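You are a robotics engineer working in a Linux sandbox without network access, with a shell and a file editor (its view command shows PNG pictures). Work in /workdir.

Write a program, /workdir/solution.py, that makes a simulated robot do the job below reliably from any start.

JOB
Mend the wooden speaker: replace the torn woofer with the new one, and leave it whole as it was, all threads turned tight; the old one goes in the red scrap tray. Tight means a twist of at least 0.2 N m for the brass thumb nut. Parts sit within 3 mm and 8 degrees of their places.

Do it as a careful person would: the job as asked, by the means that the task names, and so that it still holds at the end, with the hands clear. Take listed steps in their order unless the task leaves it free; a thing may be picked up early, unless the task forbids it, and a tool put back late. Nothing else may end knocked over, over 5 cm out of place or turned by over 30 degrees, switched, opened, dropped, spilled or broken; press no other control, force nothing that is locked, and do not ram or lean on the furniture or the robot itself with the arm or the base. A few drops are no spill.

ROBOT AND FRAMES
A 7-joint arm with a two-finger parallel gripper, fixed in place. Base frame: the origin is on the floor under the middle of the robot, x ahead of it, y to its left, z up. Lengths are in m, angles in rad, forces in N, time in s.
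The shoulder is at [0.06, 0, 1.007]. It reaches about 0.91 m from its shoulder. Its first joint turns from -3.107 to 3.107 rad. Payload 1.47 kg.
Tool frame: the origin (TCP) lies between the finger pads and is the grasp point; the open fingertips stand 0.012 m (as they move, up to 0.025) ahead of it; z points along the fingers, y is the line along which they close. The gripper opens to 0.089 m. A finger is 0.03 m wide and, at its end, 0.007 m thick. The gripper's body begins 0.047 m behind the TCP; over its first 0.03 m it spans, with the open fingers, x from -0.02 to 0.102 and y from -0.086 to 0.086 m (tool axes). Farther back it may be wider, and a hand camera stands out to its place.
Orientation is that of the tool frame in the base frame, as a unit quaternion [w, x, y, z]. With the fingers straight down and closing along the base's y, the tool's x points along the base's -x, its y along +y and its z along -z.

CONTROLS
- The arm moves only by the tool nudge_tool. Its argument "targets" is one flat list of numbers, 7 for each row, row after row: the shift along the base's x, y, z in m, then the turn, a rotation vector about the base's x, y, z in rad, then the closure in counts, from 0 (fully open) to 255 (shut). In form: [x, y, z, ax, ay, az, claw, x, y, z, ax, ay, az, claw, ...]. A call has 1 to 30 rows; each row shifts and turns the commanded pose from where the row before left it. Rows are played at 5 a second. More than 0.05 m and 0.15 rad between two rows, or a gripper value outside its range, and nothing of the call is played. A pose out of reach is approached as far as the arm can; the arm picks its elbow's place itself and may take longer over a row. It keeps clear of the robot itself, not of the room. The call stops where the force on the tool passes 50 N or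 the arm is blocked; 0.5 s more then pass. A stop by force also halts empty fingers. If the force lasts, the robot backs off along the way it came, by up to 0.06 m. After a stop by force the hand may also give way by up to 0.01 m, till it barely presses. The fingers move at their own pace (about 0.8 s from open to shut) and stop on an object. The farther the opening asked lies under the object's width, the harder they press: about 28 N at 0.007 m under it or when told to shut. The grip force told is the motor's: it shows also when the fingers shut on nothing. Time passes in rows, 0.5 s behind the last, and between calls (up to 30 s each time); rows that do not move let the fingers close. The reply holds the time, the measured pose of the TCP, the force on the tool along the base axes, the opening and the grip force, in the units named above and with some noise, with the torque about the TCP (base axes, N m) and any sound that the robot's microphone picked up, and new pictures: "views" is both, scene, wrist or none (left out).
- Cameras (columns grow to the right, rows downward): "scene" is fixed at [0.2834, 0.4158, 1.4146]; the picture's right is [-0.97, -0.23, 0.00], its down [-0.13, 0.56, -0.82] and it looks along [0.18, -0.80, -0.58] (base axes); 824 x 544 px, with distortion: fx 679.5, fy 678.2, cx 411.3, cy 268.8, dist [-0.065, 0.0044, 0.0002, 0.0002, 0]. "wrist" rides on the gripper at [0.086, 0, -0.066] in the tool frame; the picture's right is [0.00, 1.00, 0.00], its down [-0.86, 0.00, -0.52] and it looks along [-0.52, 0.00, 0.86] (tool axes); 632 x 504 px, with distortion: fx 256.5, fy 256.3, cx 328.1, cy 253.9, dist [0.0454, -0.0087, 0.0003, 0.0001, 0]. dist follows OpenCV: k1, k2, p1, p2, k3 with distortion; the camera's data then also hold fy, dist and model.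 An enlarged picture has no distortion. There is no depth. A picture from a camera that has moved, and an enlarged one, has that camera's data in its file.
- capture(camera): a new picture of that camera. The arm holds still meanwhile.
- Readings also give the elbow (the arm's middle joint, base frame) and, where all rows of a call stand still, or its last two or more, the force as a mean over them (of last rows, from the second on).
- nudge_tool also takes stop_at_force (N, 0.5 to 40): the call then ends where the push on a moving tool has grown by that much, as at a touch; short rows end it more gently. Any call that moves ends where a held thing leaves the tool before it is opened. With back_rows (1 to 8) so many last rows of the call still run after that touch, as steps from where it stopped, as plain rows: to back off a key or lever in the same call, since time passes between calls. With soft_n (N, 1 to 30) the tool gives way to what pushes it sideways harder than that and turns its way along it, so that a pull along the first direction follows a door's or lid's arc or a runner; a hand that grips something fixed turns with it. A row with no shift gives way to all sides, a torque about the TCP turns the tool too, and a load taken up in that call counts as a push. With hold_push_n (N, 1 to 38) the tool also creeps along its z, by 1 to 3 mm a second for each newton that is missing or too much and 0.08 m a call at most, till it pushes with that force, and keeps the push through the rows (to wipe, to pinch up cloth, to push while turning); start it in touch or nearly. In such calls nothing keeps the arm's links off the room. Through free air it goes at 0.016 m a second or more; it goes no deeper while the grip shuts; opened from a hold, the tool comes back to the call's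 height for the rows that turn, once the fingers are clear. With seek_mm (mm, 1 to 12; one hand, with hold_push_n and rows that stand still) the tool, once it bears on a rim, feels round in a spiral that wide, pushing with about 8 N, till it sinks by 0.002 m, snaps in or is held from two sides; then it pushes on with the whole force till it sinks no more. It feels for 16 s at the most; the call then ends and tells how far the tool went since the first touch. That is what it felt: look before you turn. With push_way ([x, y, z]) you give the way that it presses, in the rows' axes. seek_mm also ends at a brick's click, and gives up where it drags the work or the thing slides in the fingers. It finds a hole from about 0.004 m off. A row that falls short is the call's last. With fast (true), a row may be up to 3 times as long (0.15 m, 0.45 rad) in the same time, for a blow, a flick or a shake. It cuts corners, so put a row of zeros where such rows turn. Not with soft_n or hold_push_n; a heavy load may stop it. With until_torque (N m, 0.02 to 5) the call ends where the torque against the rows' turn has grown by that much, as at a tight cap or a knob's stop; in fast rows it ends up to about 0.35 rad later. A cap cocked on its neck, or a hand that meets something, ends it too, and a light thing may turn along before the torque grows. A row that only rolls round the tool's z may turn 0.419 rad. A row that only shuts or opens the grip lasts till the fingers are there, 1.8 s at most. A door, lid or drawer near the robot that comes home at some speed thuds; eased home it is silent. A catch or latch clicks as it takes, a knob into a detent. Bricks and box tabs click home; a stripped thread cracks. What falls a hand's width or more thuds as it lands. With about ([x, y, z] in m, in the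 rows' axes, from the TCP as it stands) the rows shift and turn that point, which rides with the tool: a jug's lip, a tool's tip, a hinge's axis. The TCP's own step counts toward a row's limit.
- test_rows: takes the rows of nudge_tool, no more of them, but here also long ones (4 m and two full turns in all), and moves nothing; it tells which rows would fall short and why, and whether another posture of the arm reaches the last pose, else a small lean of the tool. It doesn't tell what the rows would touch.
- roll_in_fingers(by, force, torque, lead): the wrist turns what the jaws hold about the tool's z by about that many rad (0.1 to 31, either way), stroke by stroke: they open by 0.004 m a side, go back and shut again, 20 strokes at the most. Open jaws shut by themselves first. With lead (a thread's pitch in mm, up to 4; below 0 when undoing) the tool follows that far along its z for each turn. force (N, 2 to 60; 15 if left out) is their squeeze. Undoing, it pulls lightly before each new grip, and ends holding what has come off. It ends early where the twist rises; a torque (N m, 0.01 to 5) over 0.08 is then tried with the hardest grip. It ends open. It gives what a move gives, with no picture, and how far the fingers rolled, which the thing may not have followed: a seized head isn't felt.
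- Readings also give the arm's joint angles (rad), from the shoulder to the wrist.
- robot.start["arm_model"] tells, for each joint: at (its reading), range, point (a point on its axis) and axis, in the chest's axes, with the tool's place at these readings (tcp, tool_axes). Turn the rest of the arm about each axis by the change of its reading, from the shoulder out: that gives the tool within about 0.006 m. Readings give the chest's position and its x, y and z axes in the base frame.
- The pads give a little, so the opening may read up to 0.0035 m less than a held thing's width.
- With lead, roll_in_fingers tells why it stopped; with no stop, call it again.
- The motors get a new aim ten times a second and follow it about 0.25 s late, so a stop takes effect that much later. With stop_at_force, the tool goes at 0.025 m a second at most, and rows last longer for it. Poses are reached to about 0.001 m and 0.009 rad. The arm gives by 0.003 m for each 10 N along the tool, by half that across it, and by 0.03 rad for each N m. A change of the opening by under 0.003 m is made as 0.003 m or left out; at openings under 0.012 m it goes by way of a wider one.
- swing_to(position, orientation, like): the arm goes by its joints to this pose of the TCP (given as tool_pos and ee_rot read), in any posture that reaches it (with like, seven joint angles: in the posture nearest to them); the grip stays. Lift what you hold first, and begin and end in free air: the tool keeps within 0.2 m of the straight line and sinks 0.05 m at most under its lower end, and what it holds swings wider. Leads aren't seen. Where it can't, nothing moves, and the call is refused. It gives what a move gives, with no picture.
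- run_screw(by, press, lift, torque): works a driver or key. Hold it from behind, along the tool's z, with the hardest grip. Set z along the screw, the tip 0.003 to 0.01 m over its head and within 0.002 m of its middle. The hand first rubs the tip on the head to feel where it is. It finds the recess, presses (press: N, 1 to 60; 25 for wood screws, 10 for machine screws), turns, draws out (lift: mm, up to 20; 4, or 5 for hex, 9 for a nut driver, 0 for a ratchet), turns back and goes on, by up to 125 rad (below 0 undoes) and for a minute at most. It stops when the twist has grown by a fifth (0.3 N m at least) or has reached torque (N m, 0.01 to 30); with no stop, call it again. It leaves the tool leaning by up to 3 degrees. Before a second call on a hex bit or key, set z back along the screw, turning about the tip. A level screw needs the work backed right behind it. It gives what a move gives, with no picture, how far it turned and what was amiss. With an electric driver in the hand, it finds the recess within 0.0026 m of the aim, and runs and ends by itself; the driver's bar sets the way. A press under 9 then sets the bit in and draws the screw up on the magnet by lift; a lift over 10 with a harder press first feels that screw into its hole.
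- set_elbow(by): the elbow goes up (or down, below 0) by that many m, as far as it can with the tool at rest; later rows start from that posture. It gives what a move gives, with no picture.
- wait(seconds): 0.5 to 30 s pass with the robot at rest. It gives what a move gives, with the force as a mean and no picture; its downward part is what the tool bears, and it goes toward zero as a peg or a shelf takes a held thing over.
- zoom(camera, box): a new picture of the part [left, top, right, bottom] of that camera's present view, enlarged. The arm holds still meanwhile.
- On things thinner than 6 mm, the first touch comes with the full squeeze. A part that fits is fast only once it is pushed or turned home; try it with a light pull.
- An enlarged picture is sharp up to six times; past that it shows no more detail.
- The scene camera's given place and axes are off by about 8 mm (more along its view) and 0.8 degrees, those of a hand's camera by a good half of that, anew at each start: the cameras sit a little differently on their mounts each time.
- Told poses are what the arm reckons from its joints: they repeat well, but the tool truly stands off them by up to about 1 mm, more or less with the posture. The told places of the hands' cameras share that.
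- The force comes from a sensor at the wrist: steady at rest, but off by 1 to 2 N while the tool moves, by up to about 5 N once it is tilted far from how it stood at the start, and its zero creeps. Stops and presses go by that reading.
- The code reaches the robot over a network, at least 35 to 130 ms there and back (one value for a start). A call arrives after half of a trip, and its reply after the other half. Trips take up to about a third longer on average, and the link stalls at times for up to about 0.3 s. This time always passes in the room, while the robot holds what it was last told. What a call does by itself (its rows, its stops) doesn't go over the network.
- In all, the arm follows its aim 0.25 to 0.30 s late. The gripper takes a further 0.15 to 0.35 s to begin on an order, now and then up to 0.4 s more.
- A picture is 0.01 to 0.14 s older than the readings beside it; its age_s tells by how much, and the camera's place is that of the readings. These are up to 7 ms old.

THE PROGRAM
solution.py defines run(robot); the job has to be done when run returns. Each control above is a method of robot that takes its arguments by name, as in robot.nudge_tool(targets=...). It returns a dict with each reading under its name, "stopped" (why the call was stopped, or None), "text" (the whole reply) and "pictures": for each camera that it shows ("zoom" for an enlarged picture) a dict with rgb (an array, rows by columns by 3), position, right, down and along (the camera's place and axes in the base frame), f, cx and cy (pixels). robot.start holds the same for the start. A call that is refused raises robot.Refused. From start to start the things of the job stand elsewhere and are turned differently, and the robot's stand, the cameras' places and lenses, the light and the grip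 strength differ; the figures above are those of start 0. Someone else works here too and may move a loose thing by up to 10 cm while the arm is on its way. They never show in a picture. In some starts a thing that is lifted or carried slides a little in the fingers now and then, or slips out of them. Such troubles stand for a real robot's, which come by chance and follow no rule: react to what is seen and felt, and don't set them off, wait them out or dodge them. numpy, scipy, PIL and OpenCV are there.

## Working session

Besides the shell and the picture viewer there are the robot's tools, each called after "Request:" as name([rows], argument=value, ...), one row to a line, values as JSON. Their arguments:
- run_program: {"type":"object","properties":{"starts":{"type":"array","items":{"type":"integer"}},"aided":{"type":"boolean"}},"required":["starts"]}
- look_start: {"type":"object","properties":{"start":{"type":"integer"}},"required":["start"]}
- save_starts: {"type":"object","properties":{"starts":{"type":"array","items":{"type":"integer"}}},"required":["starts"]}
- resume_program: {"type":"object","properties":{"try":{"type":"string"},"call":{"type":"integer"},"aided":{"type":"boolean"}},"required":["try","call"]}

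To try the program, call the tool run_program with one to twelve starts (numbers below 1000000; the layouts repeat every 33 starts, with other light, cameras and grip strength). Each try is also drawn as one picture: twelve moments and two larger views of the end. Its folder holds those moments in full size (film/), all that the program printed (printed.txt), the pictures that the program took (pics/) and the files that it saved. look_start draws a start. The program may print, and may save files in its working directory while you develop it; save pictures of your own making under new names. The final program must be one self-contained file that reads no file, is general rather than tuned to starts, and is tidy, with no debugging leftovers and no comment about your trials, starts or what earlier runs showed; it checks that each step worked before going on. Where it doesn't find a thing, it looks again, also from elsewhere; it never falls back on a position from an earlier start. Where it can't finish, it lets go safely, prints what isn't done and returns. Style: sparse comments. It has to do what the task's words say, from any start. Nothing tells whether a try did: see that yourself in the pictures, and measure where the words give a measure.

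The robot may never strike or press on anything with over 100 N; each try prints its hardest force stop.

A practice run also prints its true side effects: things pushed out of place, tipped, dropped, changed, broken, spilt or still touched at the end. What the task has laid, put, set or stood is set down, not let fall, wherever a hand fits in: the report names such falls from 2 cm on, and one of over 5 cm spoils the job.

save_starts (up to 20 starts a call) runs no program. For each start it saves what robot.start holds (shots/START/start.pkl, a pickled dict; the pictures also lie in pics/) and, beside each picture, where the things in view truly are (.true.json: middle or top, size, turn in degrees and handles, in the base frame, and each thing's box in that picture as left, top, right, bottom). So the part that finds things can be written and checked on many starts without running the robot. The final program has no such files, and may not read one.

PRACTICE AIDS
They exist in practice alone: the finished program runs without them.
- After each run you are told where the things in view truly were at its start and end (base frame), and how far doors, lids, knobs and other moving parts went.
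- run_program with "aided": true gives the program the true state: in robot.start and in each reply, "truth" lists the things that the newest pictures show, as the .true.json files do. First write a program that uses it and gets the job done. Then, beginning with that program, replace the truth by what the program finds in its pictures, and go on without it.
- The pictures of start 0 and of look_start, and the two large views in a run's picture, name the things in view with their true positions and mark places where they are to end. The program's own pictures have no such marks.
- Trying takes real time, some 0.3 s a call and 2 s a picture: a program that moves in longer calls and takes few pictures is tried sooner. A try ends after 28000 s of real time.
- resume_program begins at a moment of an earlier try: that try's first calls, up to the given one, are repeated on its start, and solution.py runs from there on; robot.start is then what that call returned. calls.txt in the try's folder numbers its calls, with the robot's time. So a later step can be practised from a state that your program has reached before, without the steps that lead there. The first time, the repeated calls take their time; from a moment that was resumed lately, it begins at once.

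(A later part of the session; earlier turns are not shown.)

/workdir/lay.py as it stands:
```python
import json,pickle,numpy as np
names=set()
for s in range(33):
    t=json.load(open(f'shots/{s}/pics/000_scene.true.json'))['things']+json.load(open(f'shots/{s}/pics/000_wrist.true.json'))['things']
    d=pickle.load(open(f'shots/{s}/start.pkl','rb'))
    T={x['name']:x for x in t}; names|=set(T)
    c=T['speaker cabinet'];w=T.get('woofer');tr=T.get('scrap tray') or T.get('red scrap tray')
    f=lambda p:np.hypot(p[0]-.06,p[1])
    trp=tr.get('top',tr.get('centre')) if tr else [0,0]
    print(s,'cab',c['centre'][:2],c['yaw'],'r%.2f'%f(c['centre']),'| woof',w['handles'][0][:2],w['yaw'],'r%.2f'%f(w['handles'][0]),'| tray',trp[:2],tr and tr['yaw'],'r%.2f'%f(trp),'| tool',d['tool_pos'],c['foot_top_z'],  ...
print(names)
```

View /workdir/m.png

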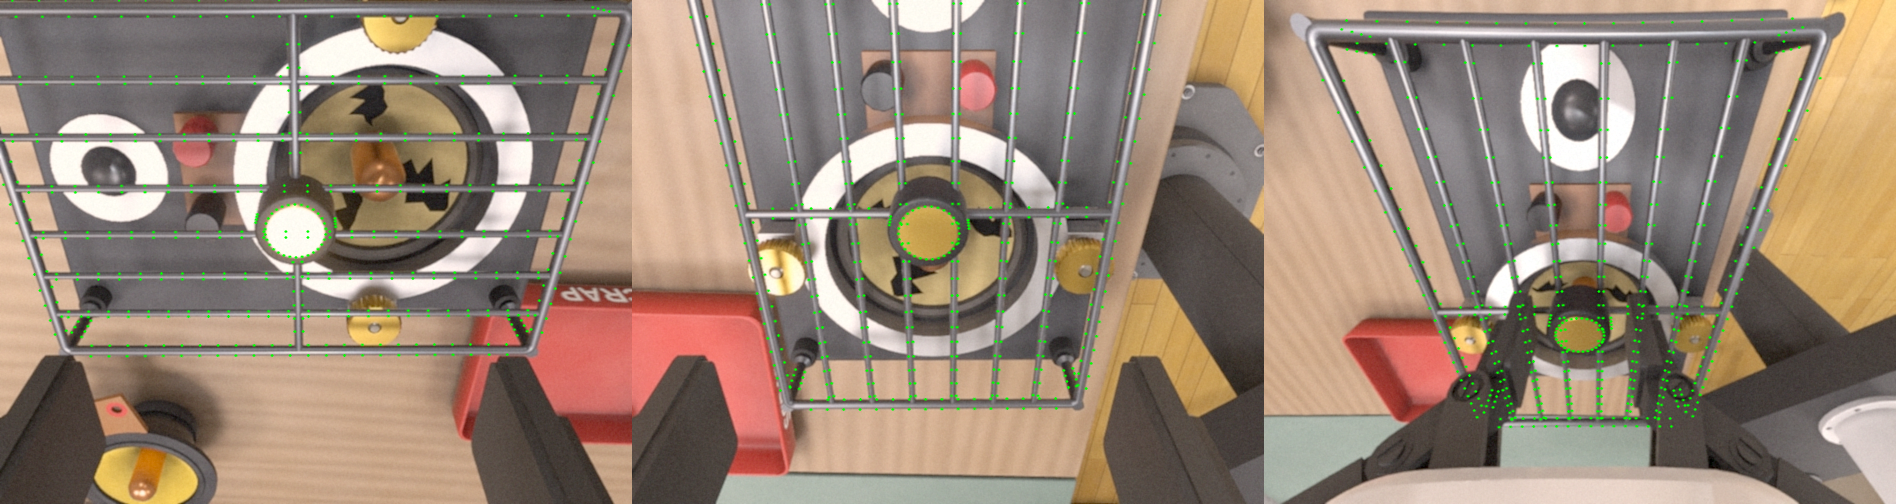

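```bash
cd /workdir && ls && cat src/a_core.py && cat src/c_view.py
```

```text
base.py
body.py
cal1.pkl
dv.py
geo.py
lay.py
m.png
m2.png
m_scene.png
mont.py
pics
runs
shots
solution.py
src
start0
t1.py
t2.py
t3.py
t4.py
t5.py
t6.py
t7.py
t8.py
vis.py
x4.pkl
"""Replace the torn woofer of the wooden speaker and put the speaker together again."""
import cv2
import numpy as np
from scipy import ndimage
from scipy.spatial.transform import Rotation

TABLE = 0.74
SHOULDER = np.array([0.06, 0.0, 1.007])
MM = 0.001


class Unfinished(Exception):
    """The job cannot go on."""


class Retry(Exception):
    """A step went wrong in a way that a fresh look and a fresh grip may mend."""


# ---------------------------------------------------------------- frames

def wrap(angle):
    return (angle + np.pi) % (2 * np.pi) - np.pi


def frame(shift=(0, 0, 0), turn=(0, 0, 0)):
    T = np.eye(4)
    T[:3, :3] = Rotation.from_rotvec(turn).as_matrix()
    T[:3, 3] = shift
    return T


def level(x, y, z, yaw=0.0):
    return frame((x, y, z), (0, 0, yaw))


def raised(T, dz):
    return frame((0, 0, dz)) @ T


def moved_to(T, position):
    return frame(np.asarray(position) - T[:3, 3]) @ T


def inv(T):
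    return np.linalg.inv(T)


def apply(T, points):
    return np.asarray(points, float) @ T[:3, :3].T + T[:3, 3]


def turn_of(T):
    return Rotation.from_matrix(T[:3, :3]).as_rotvec()


def yaw_of(T):
    return np.arctan2(T[1, 0], T[0, 0])


def tilt_of(T):
    return np.arccos(min(1.0, abs(T[2, 2])))


def gap(A, B):
    return np.linalg.norm(A[:2, 3] - B[:2, 3])


def bearing(p):
    return np.arctan2(p[1] - SHOULDER[1], p[0] - SHOULDER[0])


def radius(p):
    return np.hypot(p[0] - SHOULDER[0], p[1] - SHOULDER[1])


def polar(r, angle, z):
    return np.array([SHOULDER[0] + r * np.cos(angle), SHOULDER[1] + r * np.sin(angle), z])


def hand(position, yaw, lean=0.0):
    """Tool pose with the fingers down, x along yaw, and the tips swung towards x by lean."""
    return level(*position, yaw) @ frame(turn=(np.pi, 0, 0)) @ frame(turn=(0, lean, 0))


# ---------------------------------------------------------------- shapes
# A shape is an array of edge points: place (3), direction (3) and, for the outline
# of a round rod, the signed radius about that place.

def circle(x, y, z, r, n, first=0.0, last=2 * np.pi):
    a = first + (np.arange(n) + 0.5) / n * (last - first)
    return np.stack([x + r * np.cos(a), y + r * np.sin(a), z + 0 * a,
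                     -np.sin(a), np.cos(a), 0 * a, 0 * a], 1)


def line(p, q, n, r=0.0):
    p, q = np.array(p, float), np.array(q, float)
    places = p + (np.arange(n)[:, None] + 0.5) / n * (q - p)
    return np.hstack([places, np.tile([*(q - p) / np.linalg.norm(q - p), r], (n, 1))])


def rod(p, q, n, r):
    return np.vstack([line(p, q, n, r), line(p, q, n, -r)])


def join(*shapes):
    return np.vstack(shapes)


def placed(T, shape):
    return np.hstack([apply(T, shape[:, :3]), shape[:, 3:6] @ T[:3, :3].T, shape[:, 6:]])


# ---------------------------------------------------------------- pictures

class View:
    """A picture of the hand's camera with the tool pose it was taken from."""

    def __init__(self, picture, tool):
        self.tool = tool
        self.rgb = np.ascontiguousarray(picture["rgb"], np.uint8)
        self.focal = np.array([picture["f"], picture.get("fy", picture["f"])], float)
        self.centre = np.array([picture["cx"], picture["cy"]], float)
        self.dist = np.array(picture.get("dist", np.zeros(5)), float)
        self.size = np.array(self.rgb.shape[1::-1])
        self.tone = cv2.GaussianBlur((self.rgb / np.float32(255)) ** np.float32(0.7), (0, 0), 0.9)
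        slope = np.linalg.norm(self.tone[1:, ::3] - self.tone[:-1, ::3], axis=2)
        self.grain = max(float(np.percentile(slope, 40)), 0.002)
        self.fields = {}

    def pixels(self, points):
        depth = np.maximum(points[..., 2], 1e-4)
        x, y = points[..., 0] / depth, points[..., 1] / depth
        k1, k2, p1, p2, _ = self.dist
        rr = x * x + y * y
        gain = 1 + rr * (k1 + rr * k2)
        u = np.stack([x * gain + 2 * p1 * x * y + p2 * (rr + 2 * x * x),
                      y * gain + 2 * p2 * x * y + p1 * (rr + 2 * y * y)], -1)
        return np.where((rr < 3)[..., None], u * self.focal + self.centre, -1000.0)

    def inside(self, u, border=3):
        return np.all((u > border) & (u < self.size - 1 - border), axis=-1)

    def outline(self, shape, T):
        """Pixels, normals and pixels per metre of a shape; T (or a stack) leads into the camera."""
        turn = np.swapaxes(T[..., :3, :3], -1, -2)
        points = shape[:, :3] @ turn + T[..., None, :3, 3]
        ways = shape[:, 3:6] @ turn
        if shape[:, 6].any():
            side = np.cross(ways, points)
            points = points + side * shape[:, 6:] / (np.linalg.norm(side, axis=-1, keepdims=True) + 1e-9)
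        u = self.pixels(points)
        along = self.pixels(points + 1e-4 * ways) - u
        along /= np.linalg.norm(along, axis=-1, keepdims=True) + 1e-12
        return u, along[..., ::-1] * (-1, 1), self.focal[0] / np.maximum(points[..., 2], 0.02)

    def sample(self, image, u):
        u = u.astype(np.float32)
        return cv2.remap(image, u[..., 0], u[..., 1], cv2.INTER_LINEAR)

    def edges(self, shape, T, span):
        """The edge next to each point of the shape, sought within span metres along its normal."""
        u, normal, scale = self.outline(shape, T)
        width = np.clip(span * scale, 1.5, 40)[:, None]
        steps = np.arange(-np.ceil(width.max()) - 1, np.ceil(width.max()) + 1.1, 0.5)
        track = u[:, None] + steps[:, None] * normal[:, None]
        along = (normal[:, ::-1] * (1, -1))[:, None]
        profile = sum(self.sample(self.tone, track + k * along) for k in (-2, -1, 0, 1, 2)) / 5
        slope = np.linalg.norm(profile[:, 2:] - profile[:, :-2], axis=2)
        before, here, after, steps = slope[:, :-2], slope[:, 1:-1], slope[:, 2:], steps[2:-2]
        peak = (here >= before) & (here > after) & (here > 1.5 * self.grain) & (abs(steps) <= width)
        peak &= self.inside(track[:, 2:-2])
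        best = np.argmax(peak * np.sqrt(here) * np.exp(-(steps / width) ** 2), 1)
        pick = np.arange(len(best)), best
        bend = np.minimum(before[pick] - 2 * here[pick] + after[pick], -1e-9)
        offset = steps[best] + np.clip(0.25 * (before[pick] - after[pick]) / bend, -0.5, 0.5)
        return u + offset[:, None] * normal, normal, scale, peak[pick]

    def match(self, shape, T, blur):
        """How well the picture's edges run along the shape, point by point, from -1 to 1."""
        if blur not in self.fields:
            field = edge_field(self.tone, self.grain)
            self.fields[blur] = cv2.GaussianBlur(field, (0, 0), blur) if blur else field
        u, normal, _ = self.outline(shape, T)
        field = self.sample(self.fields[blur], u.reshape(-1, len(shape), 2)).reshape(u.shape)
        nx, ny = normal[..., 0], normal[..., 1]
        return field[..., 0] * (nx * nx - ny * ny) + field[..., 1] * 2 * nx * ny


def edge_field(tone, grain):
    """Edge directions as doubled angles, of length near 1 on the crest of a clear edge."""
    gx = cv2.Sobel(tone, cv2.CV_32F, 1, 0, scale=0.125)
    gy = cv2.Sobel(tone, cv2.CV_32F, 0, 1, scale=0.125)
    xx, yy, xy = (gx * gx).sum(2), (gy * gy).sum(2), (gx * gy).sum(2)
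    power = xx + yy
    norm = 0.5 * power + 0.5 * cv2.dilate(power, np.ones((5, 5), np.uint8)) + (2 * grain) ** 2
    return np.dstack([(xx - yy) / norm, 2 * xy / norm]).astype(np.float32)


def fit(sights, start, sigma, spans):
    """Robust least squares on edge distances. sights: (view, shape, params -> pose in camera)."""
    start, sigma = np.array(start, float), np.array(sigma, float)
    x = start.copy()
    for span in spans:
        found = [view.edges(shape, pose(x), span) for view, shape, pose in sights]

        def misses(x):
            return np.concatenate([
                (((view.outline(shape, pose(x))[0] - u) * normal).sum(1) / scale)[ok]
                for (view, shape, pose), (u, normal, scale, ok) in zip(sights, found)])

        pixel = np.concatenate([1 / scale[ok] for _, _, scale, ok in found])
        if len(pixel) < 8:
            break
        slack = np.maximum(span / 4, 0.6 * pixel)
        miss = misses(x)
        J = np.stack([(misses(x + 1e-5 * e) - miss) / 1e-5 for e in np.eye(len(x))], 1)
        step = np.zeros(len(x))
        for _ in range(8):
            left = (miss + J @ step) / slack
            weight = 1 / (2 * slack * (1 + left ** 2)) ** 2
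            step = -np.linalg.solve((J.T * weight) @ J + np.diag(sigma ** -2),
                                    (J.T * weight) @ miss + (x - start) / sigma ** 2)
        x = x + step
    return x
```

```bash
cd /workdir && cat dv.py && cat base.py && cat body.py && cat mont.py && ls runs && ls runs/011_start1 | head -30
```

```text
import glob,pickle,os
exec(''.join(open(f).read() for f in sorted(glob.glob('/workdir/src/[a-y]_*.py'))))
np.set_printoptions(precision=4,suppress=True,linewidth=170)
def load(n): return pickle.load(open(glob.glob(f'/workdir/runs/{n}*/log.pkl')[0],'rb'))
def oldview(P):
    T=np.eye(4); T[:3,:3]=P['tR']; T[:3,3]=P['tp']; return View(P,T)
def draw(v,shape,T,col=(0,255,0),im=None,g=1):
    im=((v.rgb/255.)**g*255).astype(np.uint8) if im is None else im
    for u in v.outline(shape,T)[0]:
        if abs(u).max()<3000: cv2.circle(im,tuple(int(k) for k in np.round(u*16)),12,col,-1,cv2.LINE_AA,4)
    return im
def sheet(ims,cols,name='m.png',sc=1):
    ims=[cv2.resize(i,None,fx=sc,fy=sc,interpolation=cv2.INTER_AREA) for i in ims] if sc!=1 else ims
    h=max(i.shape[0] for i in ims); w=max(i.shape[1] for i in ims); rows=(len(ims)+cols-1)//cols
    W=np.zeros((rows*h,cols*w,3),np.uint8)
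    for k,i in enumerate(ims): W[k//cols*h:k//cols*h+i.shape[0],k%cols*w:k%cols*w+i.shape[1]]=i
    cv2.imwrite('/workdir/'+name,W[...,::-1])
M0=np.eye(4); c_,s_=np.cos(np.radians(31.1)),np.sin(np.radians(31.1)); M0[:3,:3]=np.array([[0,1,0],[-c_,0,-s_],[-s_,0,c_]]).T; M0[:3,3]=[.0864,0,-.067]
import numpy as np, pickle
from scipy.spatial.transform import Rotation as Rot
SH=np.array([.06,0,1.007])
def wrap(a): return (a+np.pi)%(2*np.pi)-np.pi
def q2R(q): return Rot.from_quat([q[1],q[2],q[3],q[0]]).as_matrix()
def R2q(R):
    q=Rot.from_matrix(R).as_quat(); return [float(q[3]),float(q[0]),float(q[1]),float(q[2])]
def az(p): return np.arctan2(p[1],p[0]-.06)
def down(a,lean=0.):
    c,s=np.cos(a),np.sin(a)
    R=np.array([[c,s,0],[s,-c,0],[0,0,-1.]])
    return R@Rot.from_rotvec([0,lean,0]).as_matrix()
def counts(w): return float(np.clip(255*(1-w/0.089),0,255))
class Arm:
    def __init__(s,robot):
        s.r=robot; s.claw=0; s.take(robot.start); s.log=[]
    def take(s,r):
        s.last=r
        if 'tool_pos' in r:
            s.p=np.array(r['tool_pos']); s.R=q2R(r['ee_rot']); s.q=np.array(r['joint angles'])
        return r
    def show(s,tag=''):
        r=s.last
        print(tag,'t',r['t'],'p',r['tool_pos'],'w',r['gripper_width'],'ff',r['finger_force'],'F',r['ft_force'],'T',r['torque'],'q',r['joint angles'],'stop',r['stopped'])
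    def rows(s,rows,**k):
        return s.take(s.r.nudge_tool(targets=[float(v) for row in rows for v in row],**k))
    def go(s,p,R=None,step=.045,claw=None,**k):
        if claw is not None: s.claw=claw
        R=s.R if R is None else R
        d=np.array(p)-s.p; rv=Rot.from_matrix(R@s.R.T).as_rotvec()
        n=int(max(1,np.ceil(np.linalg.norm(d)/step),np.ceil(np.linalg.norm(rv)/.14)))
        rows=[[*(d/n),*(rv/n),s.claw]]*n
        for i in range(0,n,30): r=s.rows(rows[i:i+30],**k)
        return r
    def grip(s,c):
        s.claw=c; return s.rows([[0]*6+[c]])
    def swing(s,p,R):
        a=np.arctan2(R[1,0],R[0,0])
        return s.take(s.r.swing_to(position=[float(v) for v in p],orientation=R2q(R),like=[float(az(p)),0.2,0,1.6,0,1.3,float(wrap(az(p)-a))]))
    def pic(s,box=None,cam='wrist'):
        r=s.r.capture(camera=cam) if box is None else s.r.zoom(camera=cam,box=[int(b) for b in box])
        P=dict(list(r['pictures'].values())[0]); P['tp']=s.p.copy(); P['tR']=s.R.copy(); P['truth']=r.get('truth')
        s.log.append(P); return P
    def save(s,name='log.pkl'): pickle.dump(s.log,open(name,'wb'))
def truth(r): 
    T={}
    for x in r['truth']: T.setdefault(x['name'],[]).append(x)
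    return T
def brief(r,keys=('tool_pos','ee_rot','joint angles','elbow','chest','joints allow','t:','ft_force','torque:','gripper_width','finger_force')):
    return ' | '.join(l for l in r['text'].split('\n') if not l.startswith(keys))
def sh(A,tag):
    r=A.last
    print(tag,'t',r['t'],'p',r['tool_pos'],'w',r['gripper_width'],'ff',r['finger_force'],'F',r['ft_force'],'T',r['torque'],'stop',r['stopped'],brief(r))
def Rz(a): return Rot.from_rotvec([0,0,a]).as_matrix()
def tr(A,*names):
    P=A.pic(); T=truth(P)
    for n in names:
        for x in T.get(n,[]): print('   ',n,x['centre'],x['yaw'],x['tilt'],x['foot_top_z'])
    return T
def fine(A,p,R=None,n=3):
    A.go(p,R)
    for i in range(n):
        if np.linalg.norm(A.p-p)<.0003: break
        A.go(p,R)
def setdown(A,p,R,z0,z1,w,f=3):
    A.go([A.p[0],A.p[1],.93]); A.go([p[0],p[1],.93],R); A.go([p[0],p[1],z0]); A.go([p[0],p[1],z1],step=.002,stop_at_force=f); sh(A,'touch')
    A.grip(counts(w)); A.go(A.p+[0,0,.05])
C=np.array([.594,.079,0]); YAW=np.radians(-43)
def W(x,y,z): return C+Rz(YAW)@[x,y,0]+[0,0,z]
def views(A,c,z,box=[190,130,470,355],ks=(0,1,-1,-2),lean=0):
    for k in ks:
        A.swing([c[0],c[1],z],down(YAW+k*np.pi/2,lean)); A.pic(box)
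def run(robot):
    robot.start=robot.wait(seconds=.5)
    A=Arm(robot); A.claw=0
    A.go(A.p+[0,0,.03]); R=down(YAW)
    p=np.array([.13,.52,0])
    A.go([.36,.30,.92],R); A.go(p+[0,0,.92],R); A.pic();  A.go(p+[0,0,.77]); tr(A,'clamp ring')
    A.go(p+[0,0,.75],step=.002,stop_at_force=2.5); sh(A,'touch')
    for i in range(8):
        A.rows([[0,0,-.0007,0,0,0,0],[0]*7,[0]*7]); sh(A,'push')
    A.go(A.p+[0,0,.004]); A.grip(counts(.07)); sh(A,'rel'); A.go(A.p+[0,0,.1]); A.grip(0); tr(A,'clamp ring'); A.pic([190,130,470,355])
    c=np.array([.5677,.1035,0])
    A.go(A.p+[0,0,.07])
    A.swing(c+[0,0,.92],R); A.grip(counts(.040)); fine(A,c+[0,0,.88],R)
    A.go(c+[0,0,.843],R,step=.005,stop_at_force=4)
    A.grip(255); A.go(A.p+[0,0,.01],step=.002); A.go(A.p+[0,0,.09],step=.01); sh(A,'lift')
    t=np.array([.569,.364,0])+Rz(np.radians(-45))@[-.0165,0,0]; R=down(np.radians(-45))
    A.go(t+[0,0,.94],R); A.pic(); A.go(t+[0,0,.825],R);A.go(t+[0,0,.80],step=.002,stop_at_force=4); sh(A,'tray')
    A.grip(counts(.04)); A.go(A.p+[0,0,.12]); A.grip(0); tr(A,'torn woofer'); A.pic([190,130,470,355])
    views(A,W(-.01,0,0),.93,box=[150,100,506,384])
    views(A,W(.043,0,0),.89,box=[230,160,426,316],ks=(0,1,-2))
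    views(A,W(-.036,-.069,0),.89,box=[230,160,426,316],ks=(0,1,-1))
    views(A,W(.105,-.07,0),.89,box=[230,160,426,316],ks=(0,1,-1))
    A.go(A.p+[0,0,.08])
    w=np.array([.871,.194,0]); a=az(w)
    for d,da in ((.16,0),(.17,.12),(.17,-.12)):
        b=a+da; p=np.array([.06,0,0])+(np.hypot(.811,.194)-d)*np.array([np.cos(b),np.sin(b),0])+[0,0,.92]
        A.swing(p,down(np.arctan2(*(w-p)[1::-1]),.75)); sh(A,'look'); A.pic(); A.pic([190,100,470,325])
    A.save()
import sys
from PIL import Image
def mont(files,out,cols=2,scale=1.0):
    ims=[Image.open(f).convert('RGB') for f in files]
    ims=[i.resize((int(i.width*scale),int(i.height*scale)),Image.LANCZOS) for i in ims]
    w=max(i.width for i in ims);h=max(i.height for i in ims)
    rows=(len(ims)+cols-1)//cols
    W=Image.new('RGB',(w*cols,h*rows))
    for k,i in enumerate(ims): W.paste(i,((k%cols)*w,(k//cols)*h))
    W.save(out)
if __name__=='__main__':
    mont(sys.argv[4:],sys.argv[1],int(sys.argv[2]),float(sys.argv[3]))
003_start1
004_start1
005_start1
006_start1
007_start1
008_start1
009_start1
010_start1
011_start1
calls.txt
film
film.png
log.pkl
pics
printed.txt
solution.py
```

View /workdir/start0/pics/000_scene.png

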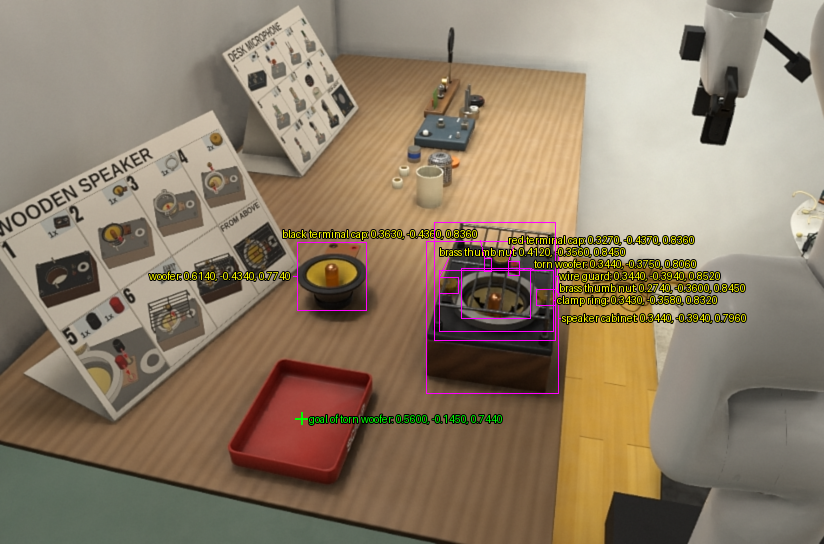

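View /workdir/runs/011_start1/film.png

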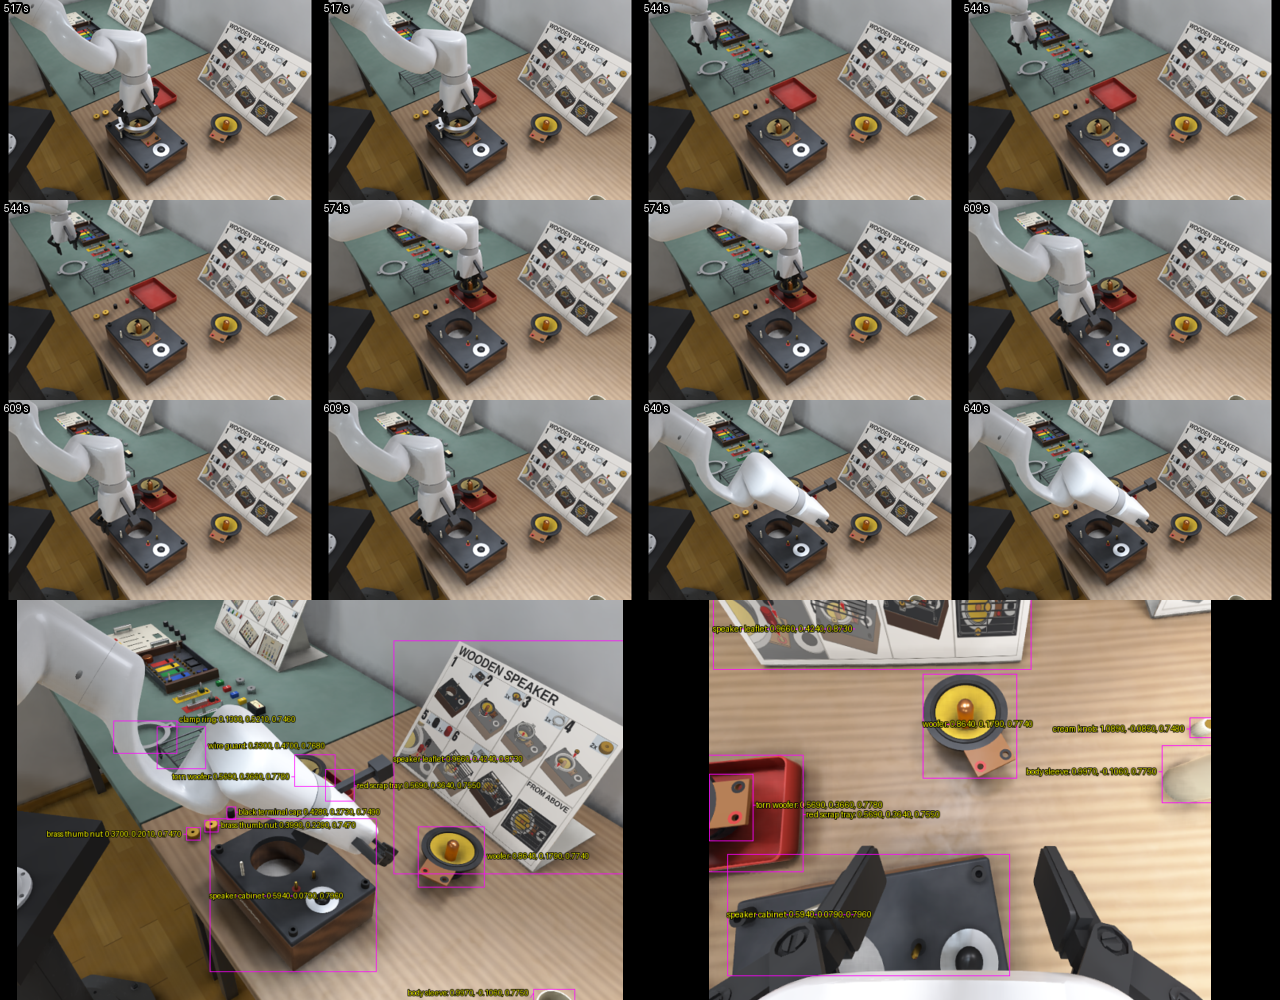

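```bash
cd /workdir && python lay.py; cat t8.py; cat shots/1/pics/*scene*.true.json | head -c 5000
```

```text
0 cab [0.344, -0.394] -88.0 r0.49 | woof [0.613, -0.418] -86.0 r0.69 | tray [0.56, -0.145] -90.0 r0.52 | tool [0.0929, -0.4875, 1.0792] [0.74, 0.853] (544, 824) (504, 632) 256.5 679.5 1.0071
1 cab [0.594, 0.079] -43.0 r0.54 | woof [0.871, 0.194] -115.0 r0.83 | tray [0.569, 0.364] -45.0 r0.63 | tool [0.4423, 0.1357, 1.0309] [0.74, 0.853] (544, 824) (504, 632) 256.5 695.6 1.0069
2 cab [0.663, 0.144] -45.0 r0.62 | woof [0.828, 0.005] 23.0 r0.77 | tray [0, 0] None r0.06 | tool [0.4262, -0.2204, 1.0797] [0.74, 0.853] (544, 824) (504, 632) 256.5 645.9 1.0072
3 cab [0.589, 0.055] -41.0 r0.53 | woof [0.825, 0.16] 29.0 r0.78 | tray [0.64, 0.294] -45.0 r0.65 | tool [0.3868, 0.2897, 1.1113] [0.74, 0.853] (544, 824) (504, 632) 256.5 685.2 1.007
4 cab [0.442, 0.134] -45.0 r0.40 | woof [0.704, 0.057] 120.0 r0.65 | tray [0.499, 0.364] -45.0 r0.57 | tool [0.3672, -0.1595, 1.1018] [0.74, 0.853] (544, 824) (504, 632) 256.5 695.6 1.0071
5 cab [0.573, 0.089] -39.0 r0.52 | woof [0.89, 0.108] -156.0 r0.84 | tray [0.64, 0.294] -45.0 r0.65 | tool [0.4687, -0.0949, 1.1188] [0.74, 0.853] (544, 824) (504, 632) 256.5 683.0 1.007
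6 cab [0.536, 0.113] -56.0 r0.49 | woof [0.792, -0.066] 107.0 r0.73 | tray [0.675, 0.274] -60.0 r0.67 | tool [0.4629, -0.0163, 1.0531] [0.74, 0.853] (544, 824) (504, 632) 256.5 672.8 1.0072
7 cab [0.606, 0.048] -44.0 r0.55 | woof [0.819, 0.177] 43.0 r0.78 | tray [0.64, 0.293] -45.0 r0.65 | tool [0.3783, 0.2345, 1.1151] [0.74, 0.853] (544, 824) (504, 632) 256.5 695.6 1.0069
8 cab [0.674, 0.044] -42.0 r0.62 | woof [0.933, 0.078] 162.0 r0.88 | tray [0.64, 0.364] -45.0 r0.68 | tool [0.3373, 0.3658, 1.0213] [0.74, 0.853] (544, 824) (504, 632) 256.5 660.2 1.0069
9 cab [0.617, 0.042] -44.0 r0.56 | woof [0.852, 0.106] 58.0 r0.80 | tray [0.64, 0.294] -45.0 r0.65 | tool [0.2679, 0.3499, 1.0544] [0.74, 0.853] (544, 824) (504, 632) 256.5 661.6 1.007
10 cab [0.584, 0.2] -51.0 r0.56 | woof [0.808, 0.055] 173.0 r0.75 | tray [0.604, 0.47] -45.0 r0.72 | tool [0.4554, -0.1158, 1.0635] [0.74, 0.853] (544, 824) (504, 632) 256.5 695.6 1.0069
11 cab [0.607, 0.118] -50.0 r0.56 | woof [0.808, 0.289] 172.0 r0.80 | tray [0.569, 0.435] -45.0 r0.67 | tool [0.2144, 0.3105, 1.0811] [0.74, 0.853] (544, 824) (504, 632) 256.5 622.1 1.0073
12 cab [0.563, 0.103] -52.0 r0.51 | woof [0.882, -0.014] 39.0 r0.82 | tray [0.64, 0.294] -45.0 r0.65 | tool [0.4495, -0.2752, 1.0457] [0.74, 0.853] (544, 824) (504, 632) 256.5 645.0 1.0069
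13 cab [0.612, 0.009] -30.0 r0.55 | woof [0.841, 0.148] -180.0 r0.79 | tray [0.534, 0.329] -45.0 r0.58 | tool [0.3974, -0.1619, 1.0539] [0.74, 0.853] (544, 824) (504, 632) 256.5 653.5 1.0068
14 cab [0.61, 0.124] -57.0 r0.56 | woof [0.814, 0.244] -16.0 r0.79 | tray [0.569, 0.435] -45.0 r0.67 | tool [0.5329, 0.032, 1.0446] [0.74, 0.853] (544, 824) (504, 632) 256.5 695.6 1.007
15 cab [0.66, -0.021] -38.0 r0.60 | woof [0.854, 0.163] -138.0 r0.81 | tray [0.64, 0.294] -45.0 r0.65 | tool [0.2814, 0.2981, 1.0144] [0.74, 0.853] (544, 824) (504, 632) 256.5 695.6 1.0068
16 cab [0.706, -0.045] -27.0 r0.65 | woof [0.813, 0.119] 133.0 r0.76 | tray [0.64, 0.293] -45.0 r0.65 | tool [0.4418, 0.2995, 1.0403] [0.74, 0.853] (544, 824) (504, 632) 256.5 567.9 1.007
17 cab [0.46, 0.43] -5.0 r0.59 | woof [0.55, 0.625] 126.0 r0.79 | tray [0.195, 0.56] 0.0 r0.58 | tool [0.1638, 0.4677, 1.0749] [0.74, 0.853] (544, 824) (504, 632) 256.5 640.1 1.0071
18 cab [0.729, -0.025] -18.0 r0.67 | woof [0.881, 0.112] -42.0 r0.83 | tray [0.605, 0.329] -45.0 r0.64 | tool [0.4688, 0.2559, 1.1035] [0.74, 0.853] (544, 824) (504, 632) 256.5 578.7 1.007
19 cab [0.681, -0.012] -40.0 r0.62 | woof [0.857, 0.077] 77.0 r0.80 | tray [0.64, 0.294] -45.0 r0.65 | tool [0.4139, 0.2449, 1.0292] [0.74, 0.853] (544, 824) (504, 632) 256.5 689.7 1.007
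20 cab [0.656, 0.002] -47.0 r0.60 | woof [0.913, 0.069] 171.0 r0.86 | tray [0.64, 0.294] -45.0 r0.65 | tool [0.4054, -0.1063, 1.0762] [0.74, 0.853] (544, 824) (504, 632) 256.5 695.6 1.0071
21 cab [0.464, -0.331] -103.0 r0.52 | woof [0.524, -0.584] -16.0 r0.75 | tray [0.56, -0.095] -90.0 r0.51 | tool [0.4471, -0.1185, 1.0839] [0.74, 0.853] (544, 824) (504, 632) 256.5 659.0 1.0071
22 cab [0.381, 0.365] 5.0 r0.49 | woof [0.671, 0.529] -114.0 r0.81 | tray [0.195, 0.56] 0.0 r0.58 | tool [0.4452, 0.2952, 1.0387] [0.74, 0.853] (544, 824) (504, 632) 256.5 674.1 1.0069
23 cab [0.667, 0.038] -56.0 r0.61 | woof [0.909, -0.121] 101.0 r0.86 | tray [0.675, 0.329] -45.0 r0.70 | tool [0.3656, 0.3893, 1.0797] [0.74, 0.853] (544, 824) (504, 632) 256.5 645.1 1.007
24 cab [0.54, 0.088] -92.0 r0.49 | woof [0.698, -0.179] -171.0 r0.66 | tray [0.732, 0.046] 94.0 r0.67 | tool [0.3912, -0.2377, 1.1209] [0.74, 0.853] (544, 824) (504, 632) 256.5 678.0 1.0068
25 cab [0.645, 0.123] -44.0 r0.60 | woof [0.749, 0.332] -115.0 r0.76 | tray [0.569, 0.435] -45.0 r0.67 | tool [0.3552, 0.1405, 1.0571] [0.74, 0.853] (544, 824) (504, 632) 256.5 658.5 1.0071
26 cab [0.645, 0.032] -48.0 r0.59 | woof [0.846, 0.158] 133.0 r0.80 | tray [0.605, 0.329] -45.0 r0.64 | tool [0.287, 0.3441, 1.0185] [0.74, 0.853] (544, 824) (504, 632) 256.5 695.6 1.0069
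27 cab [0.627, -0.067] -50.0 r0.57 | woof [0.86, 0.063] -87.0 r0.80 | tray [0.605, 0.258] -45.0 r0.60 | tool [0.3644, -0.2846, 1.1165] [0.74, 0.853] (544, 824) (504, 632) 256.5 695.6 1.0069
28 cab [0.692, -0.071] -40.0 r0.64 | woof [0.791, 0.13] -146.0 r0.74 | tray [0.569, 0.294] -45.0 r0.59 | tool [0.4183, -0.3319, 1.0236] [0.74, 0.853] (544, 824) (504, 632) 256.5 612.4 1.007
29 cab [0.624, 0.027] -41.0 r0.56 | woof [0.846, 0.108] -120.0 r0.79 | tray [0.498, 0.364] -45.0 r0.57 | tool [0.3867, 0.0607, 1.1113] [0.74, 0.853] (544, 824) (504, 632) 256.5 680.2 1.0069
30 cab [0.227, 0.368] -6.0 r0.40 | woof [0.554, 0.412] -92.0 r0.64 | tray [0.383, 0.594] -20.0 r0.68 | tool [0.4448, 0.2953, 1.0229] [0.74, 0.853] (544, 824) (504, 632) 256.5 659.8 1.0071
31 cab [0.503, 0.412] -59.0 r0.60 | woof [0.781, 0.373] -117.0 r0.81 | tray [0.322, 0.612] -45.0 r0.67 | tool [0.4581, 0.2741, 1.0356] [0.74, 0.853] (544, 824) (504, 632) 256.5 695.6 1.0073
32 cab [0.554, 0.175] -36.0 r0.52 | woof [0.83, 0.113] -149.0 r0.78 | tray [0.569, 0.435] -45.0 r0.67 | tool [0.3829, 0.0817, 1.1139] [0.74, 0.853] (544, 824) (504, 632) 256.5 646.2 1.007
{'wire guard', 'needle meter', 'body sleeve', 'red terminal cap', 'green channel board', 'woofer', 'torn woofer', 'clamp ring', 'brass thumb nut', 'black terminal cap', 'yellow fader cap', 'blue channel board', 'scrap tray', 'speaker cabinet', 'red scrap tray'}
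src=open('t7.py').read()
exec(src[:src.index('base=')]); mount,cab=pickle.load(open('cal1.pkl','rb'))
exec(src[src.index('def measure'):src.index('V=[oldview(P) for P in L4[:8]')])
V=[oldview(P) for P in L4[:8]+L5[:2]]
Ts=[(lambda g,v=v: inv(v.tool@mount)@cab@level(0,0,.083)) for v in V]
g=dict(d=.0206,wz=.0405,wr=.0014,fy=.072,fx=.107,fz=.0405,fr=.0022,cz=.0405,cr=.0017,lx=.107,ly=.072,lr=.0025,kz=.057,kr=.011,kR=.015)
for z in np.arange(.036,.045,.001):
    h=dict(g,wz=z,fz=z,cz=z); print(round(z,3),np.mean([v.match(guard(h),T(h),0).mean() for v,T in zip(V,Ts)]).round(3),end=';')
best=max(np.arange(.036,.045,.0005),key=lambda z:np.mean([v.match(guard(dict(g,wz=z,fz=z,cz=z)),T(g),0).mean() for v,T in zip(V,Ts)]))
g=measure(V,guard,dict(g,wz=best,fz=best,cz=best),Ts,(.0012,.001,.0006,.0006))
sheet([draw(V[i],guard(g),Ts[i](g),g=.7) for i in (1,3,8)],3)
{"time_s": 0.0, "things": [{"name": "speaker cabinet", "centre": [0.594, 0.079, 0.796], "size": [0.24, 0.17, 0.113], "yaw": -43.0, "tilt": 0, "foot_top_z": [0.74, 0.853], "box": [263, 286, 488, 505]}, {"name": "woofer", "centre": [0.864, 0.179, 0.774], "size": [0.145, 0.112, 0.069], "yaw": -115.0, "tilt": 0, "foot_top_z": [0.74, 0.809], "handles": [[0.871, 0.194, 0.795]], "box": [545, 308, 635, 390]}, {"name": "clamp ring", "centre": [0.568, 0.104, 0.832], "size": [0.127, 0.16, 0.012], "yaw": -43.0, "tilt": 0, "foot_top_z": [0.826, 0.838], "box": [294, 303, 410, 385]}, {"name": "brass thumb nut", "centre": [0.521, 0.053, 0.845], "size": [0.026, 0.026, 0.014], "yaw": -43.0, "tilt": 0, "foot_top_z": [0.838, 0.852], "box": [294, 349, 317, 370]}, {"name": "brass thumb nut", "centre": [0.615, 0.154, 0.845], "size": [0.026, 0.026, 0.014], "yaw": -43.0, "tilt": 0, "foot_top_z": [0.838, 0.852], "box": [387, 300, 408, 319]}, {"name":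 "red terminal cap", "centre": [0.613, 0.037, 0.836], "size": [0.016, 0.016, 0.019], "yaw": -43.0, "tilt": 0, "foot_top_z": [0.826, 0.845], "box": [372, 375, 387, 396]}, {"name": "black terminal cap", "centre": [0.637, 0.064, 0.836], "size": [0.016, 0.016, 0.019], "yaw": -43.0, "tilt": 0, "foot_top_z": [0.826, 0.845], "box": [397, 361, 410, 380]}, {"name": "wire guard", "centre": [0.594, 0.079, 0.852], "size": [0.224, 0.154, 0.057], "yaw": -43.0, "tilt": 0, "foot_top_z": [0.823, 0.88], "handles": [[0.594, 0.079, 0.873]], "box": [269, 267, 478, 452]}, {"name": "torn woofer", "centre": [0.58, 0.092, 0.806], "size": [0.145, 0.112, 0.069], "yaw": -43.0, "tilt": 0, "foot_top_z": [0.772, 0.841], "handles": [[0.568, 0.104, 0.827]], "box": [314, 317, 416, 402]}, {"name": "scrap tray", "top": [0.569, 0.364, 0.744], "size": [0.169, 0.134], "yaw": -45.0}, {"name": "red scrap tray", "centre": [0.569, 0.364, 0.755], "size": [0.175, 0.14, 0.03], "yaw": -45.0, "tilt": 0, "foot_top_z": [0.74, 0.77], "box": [328, 210, 458, 303]}]}
```

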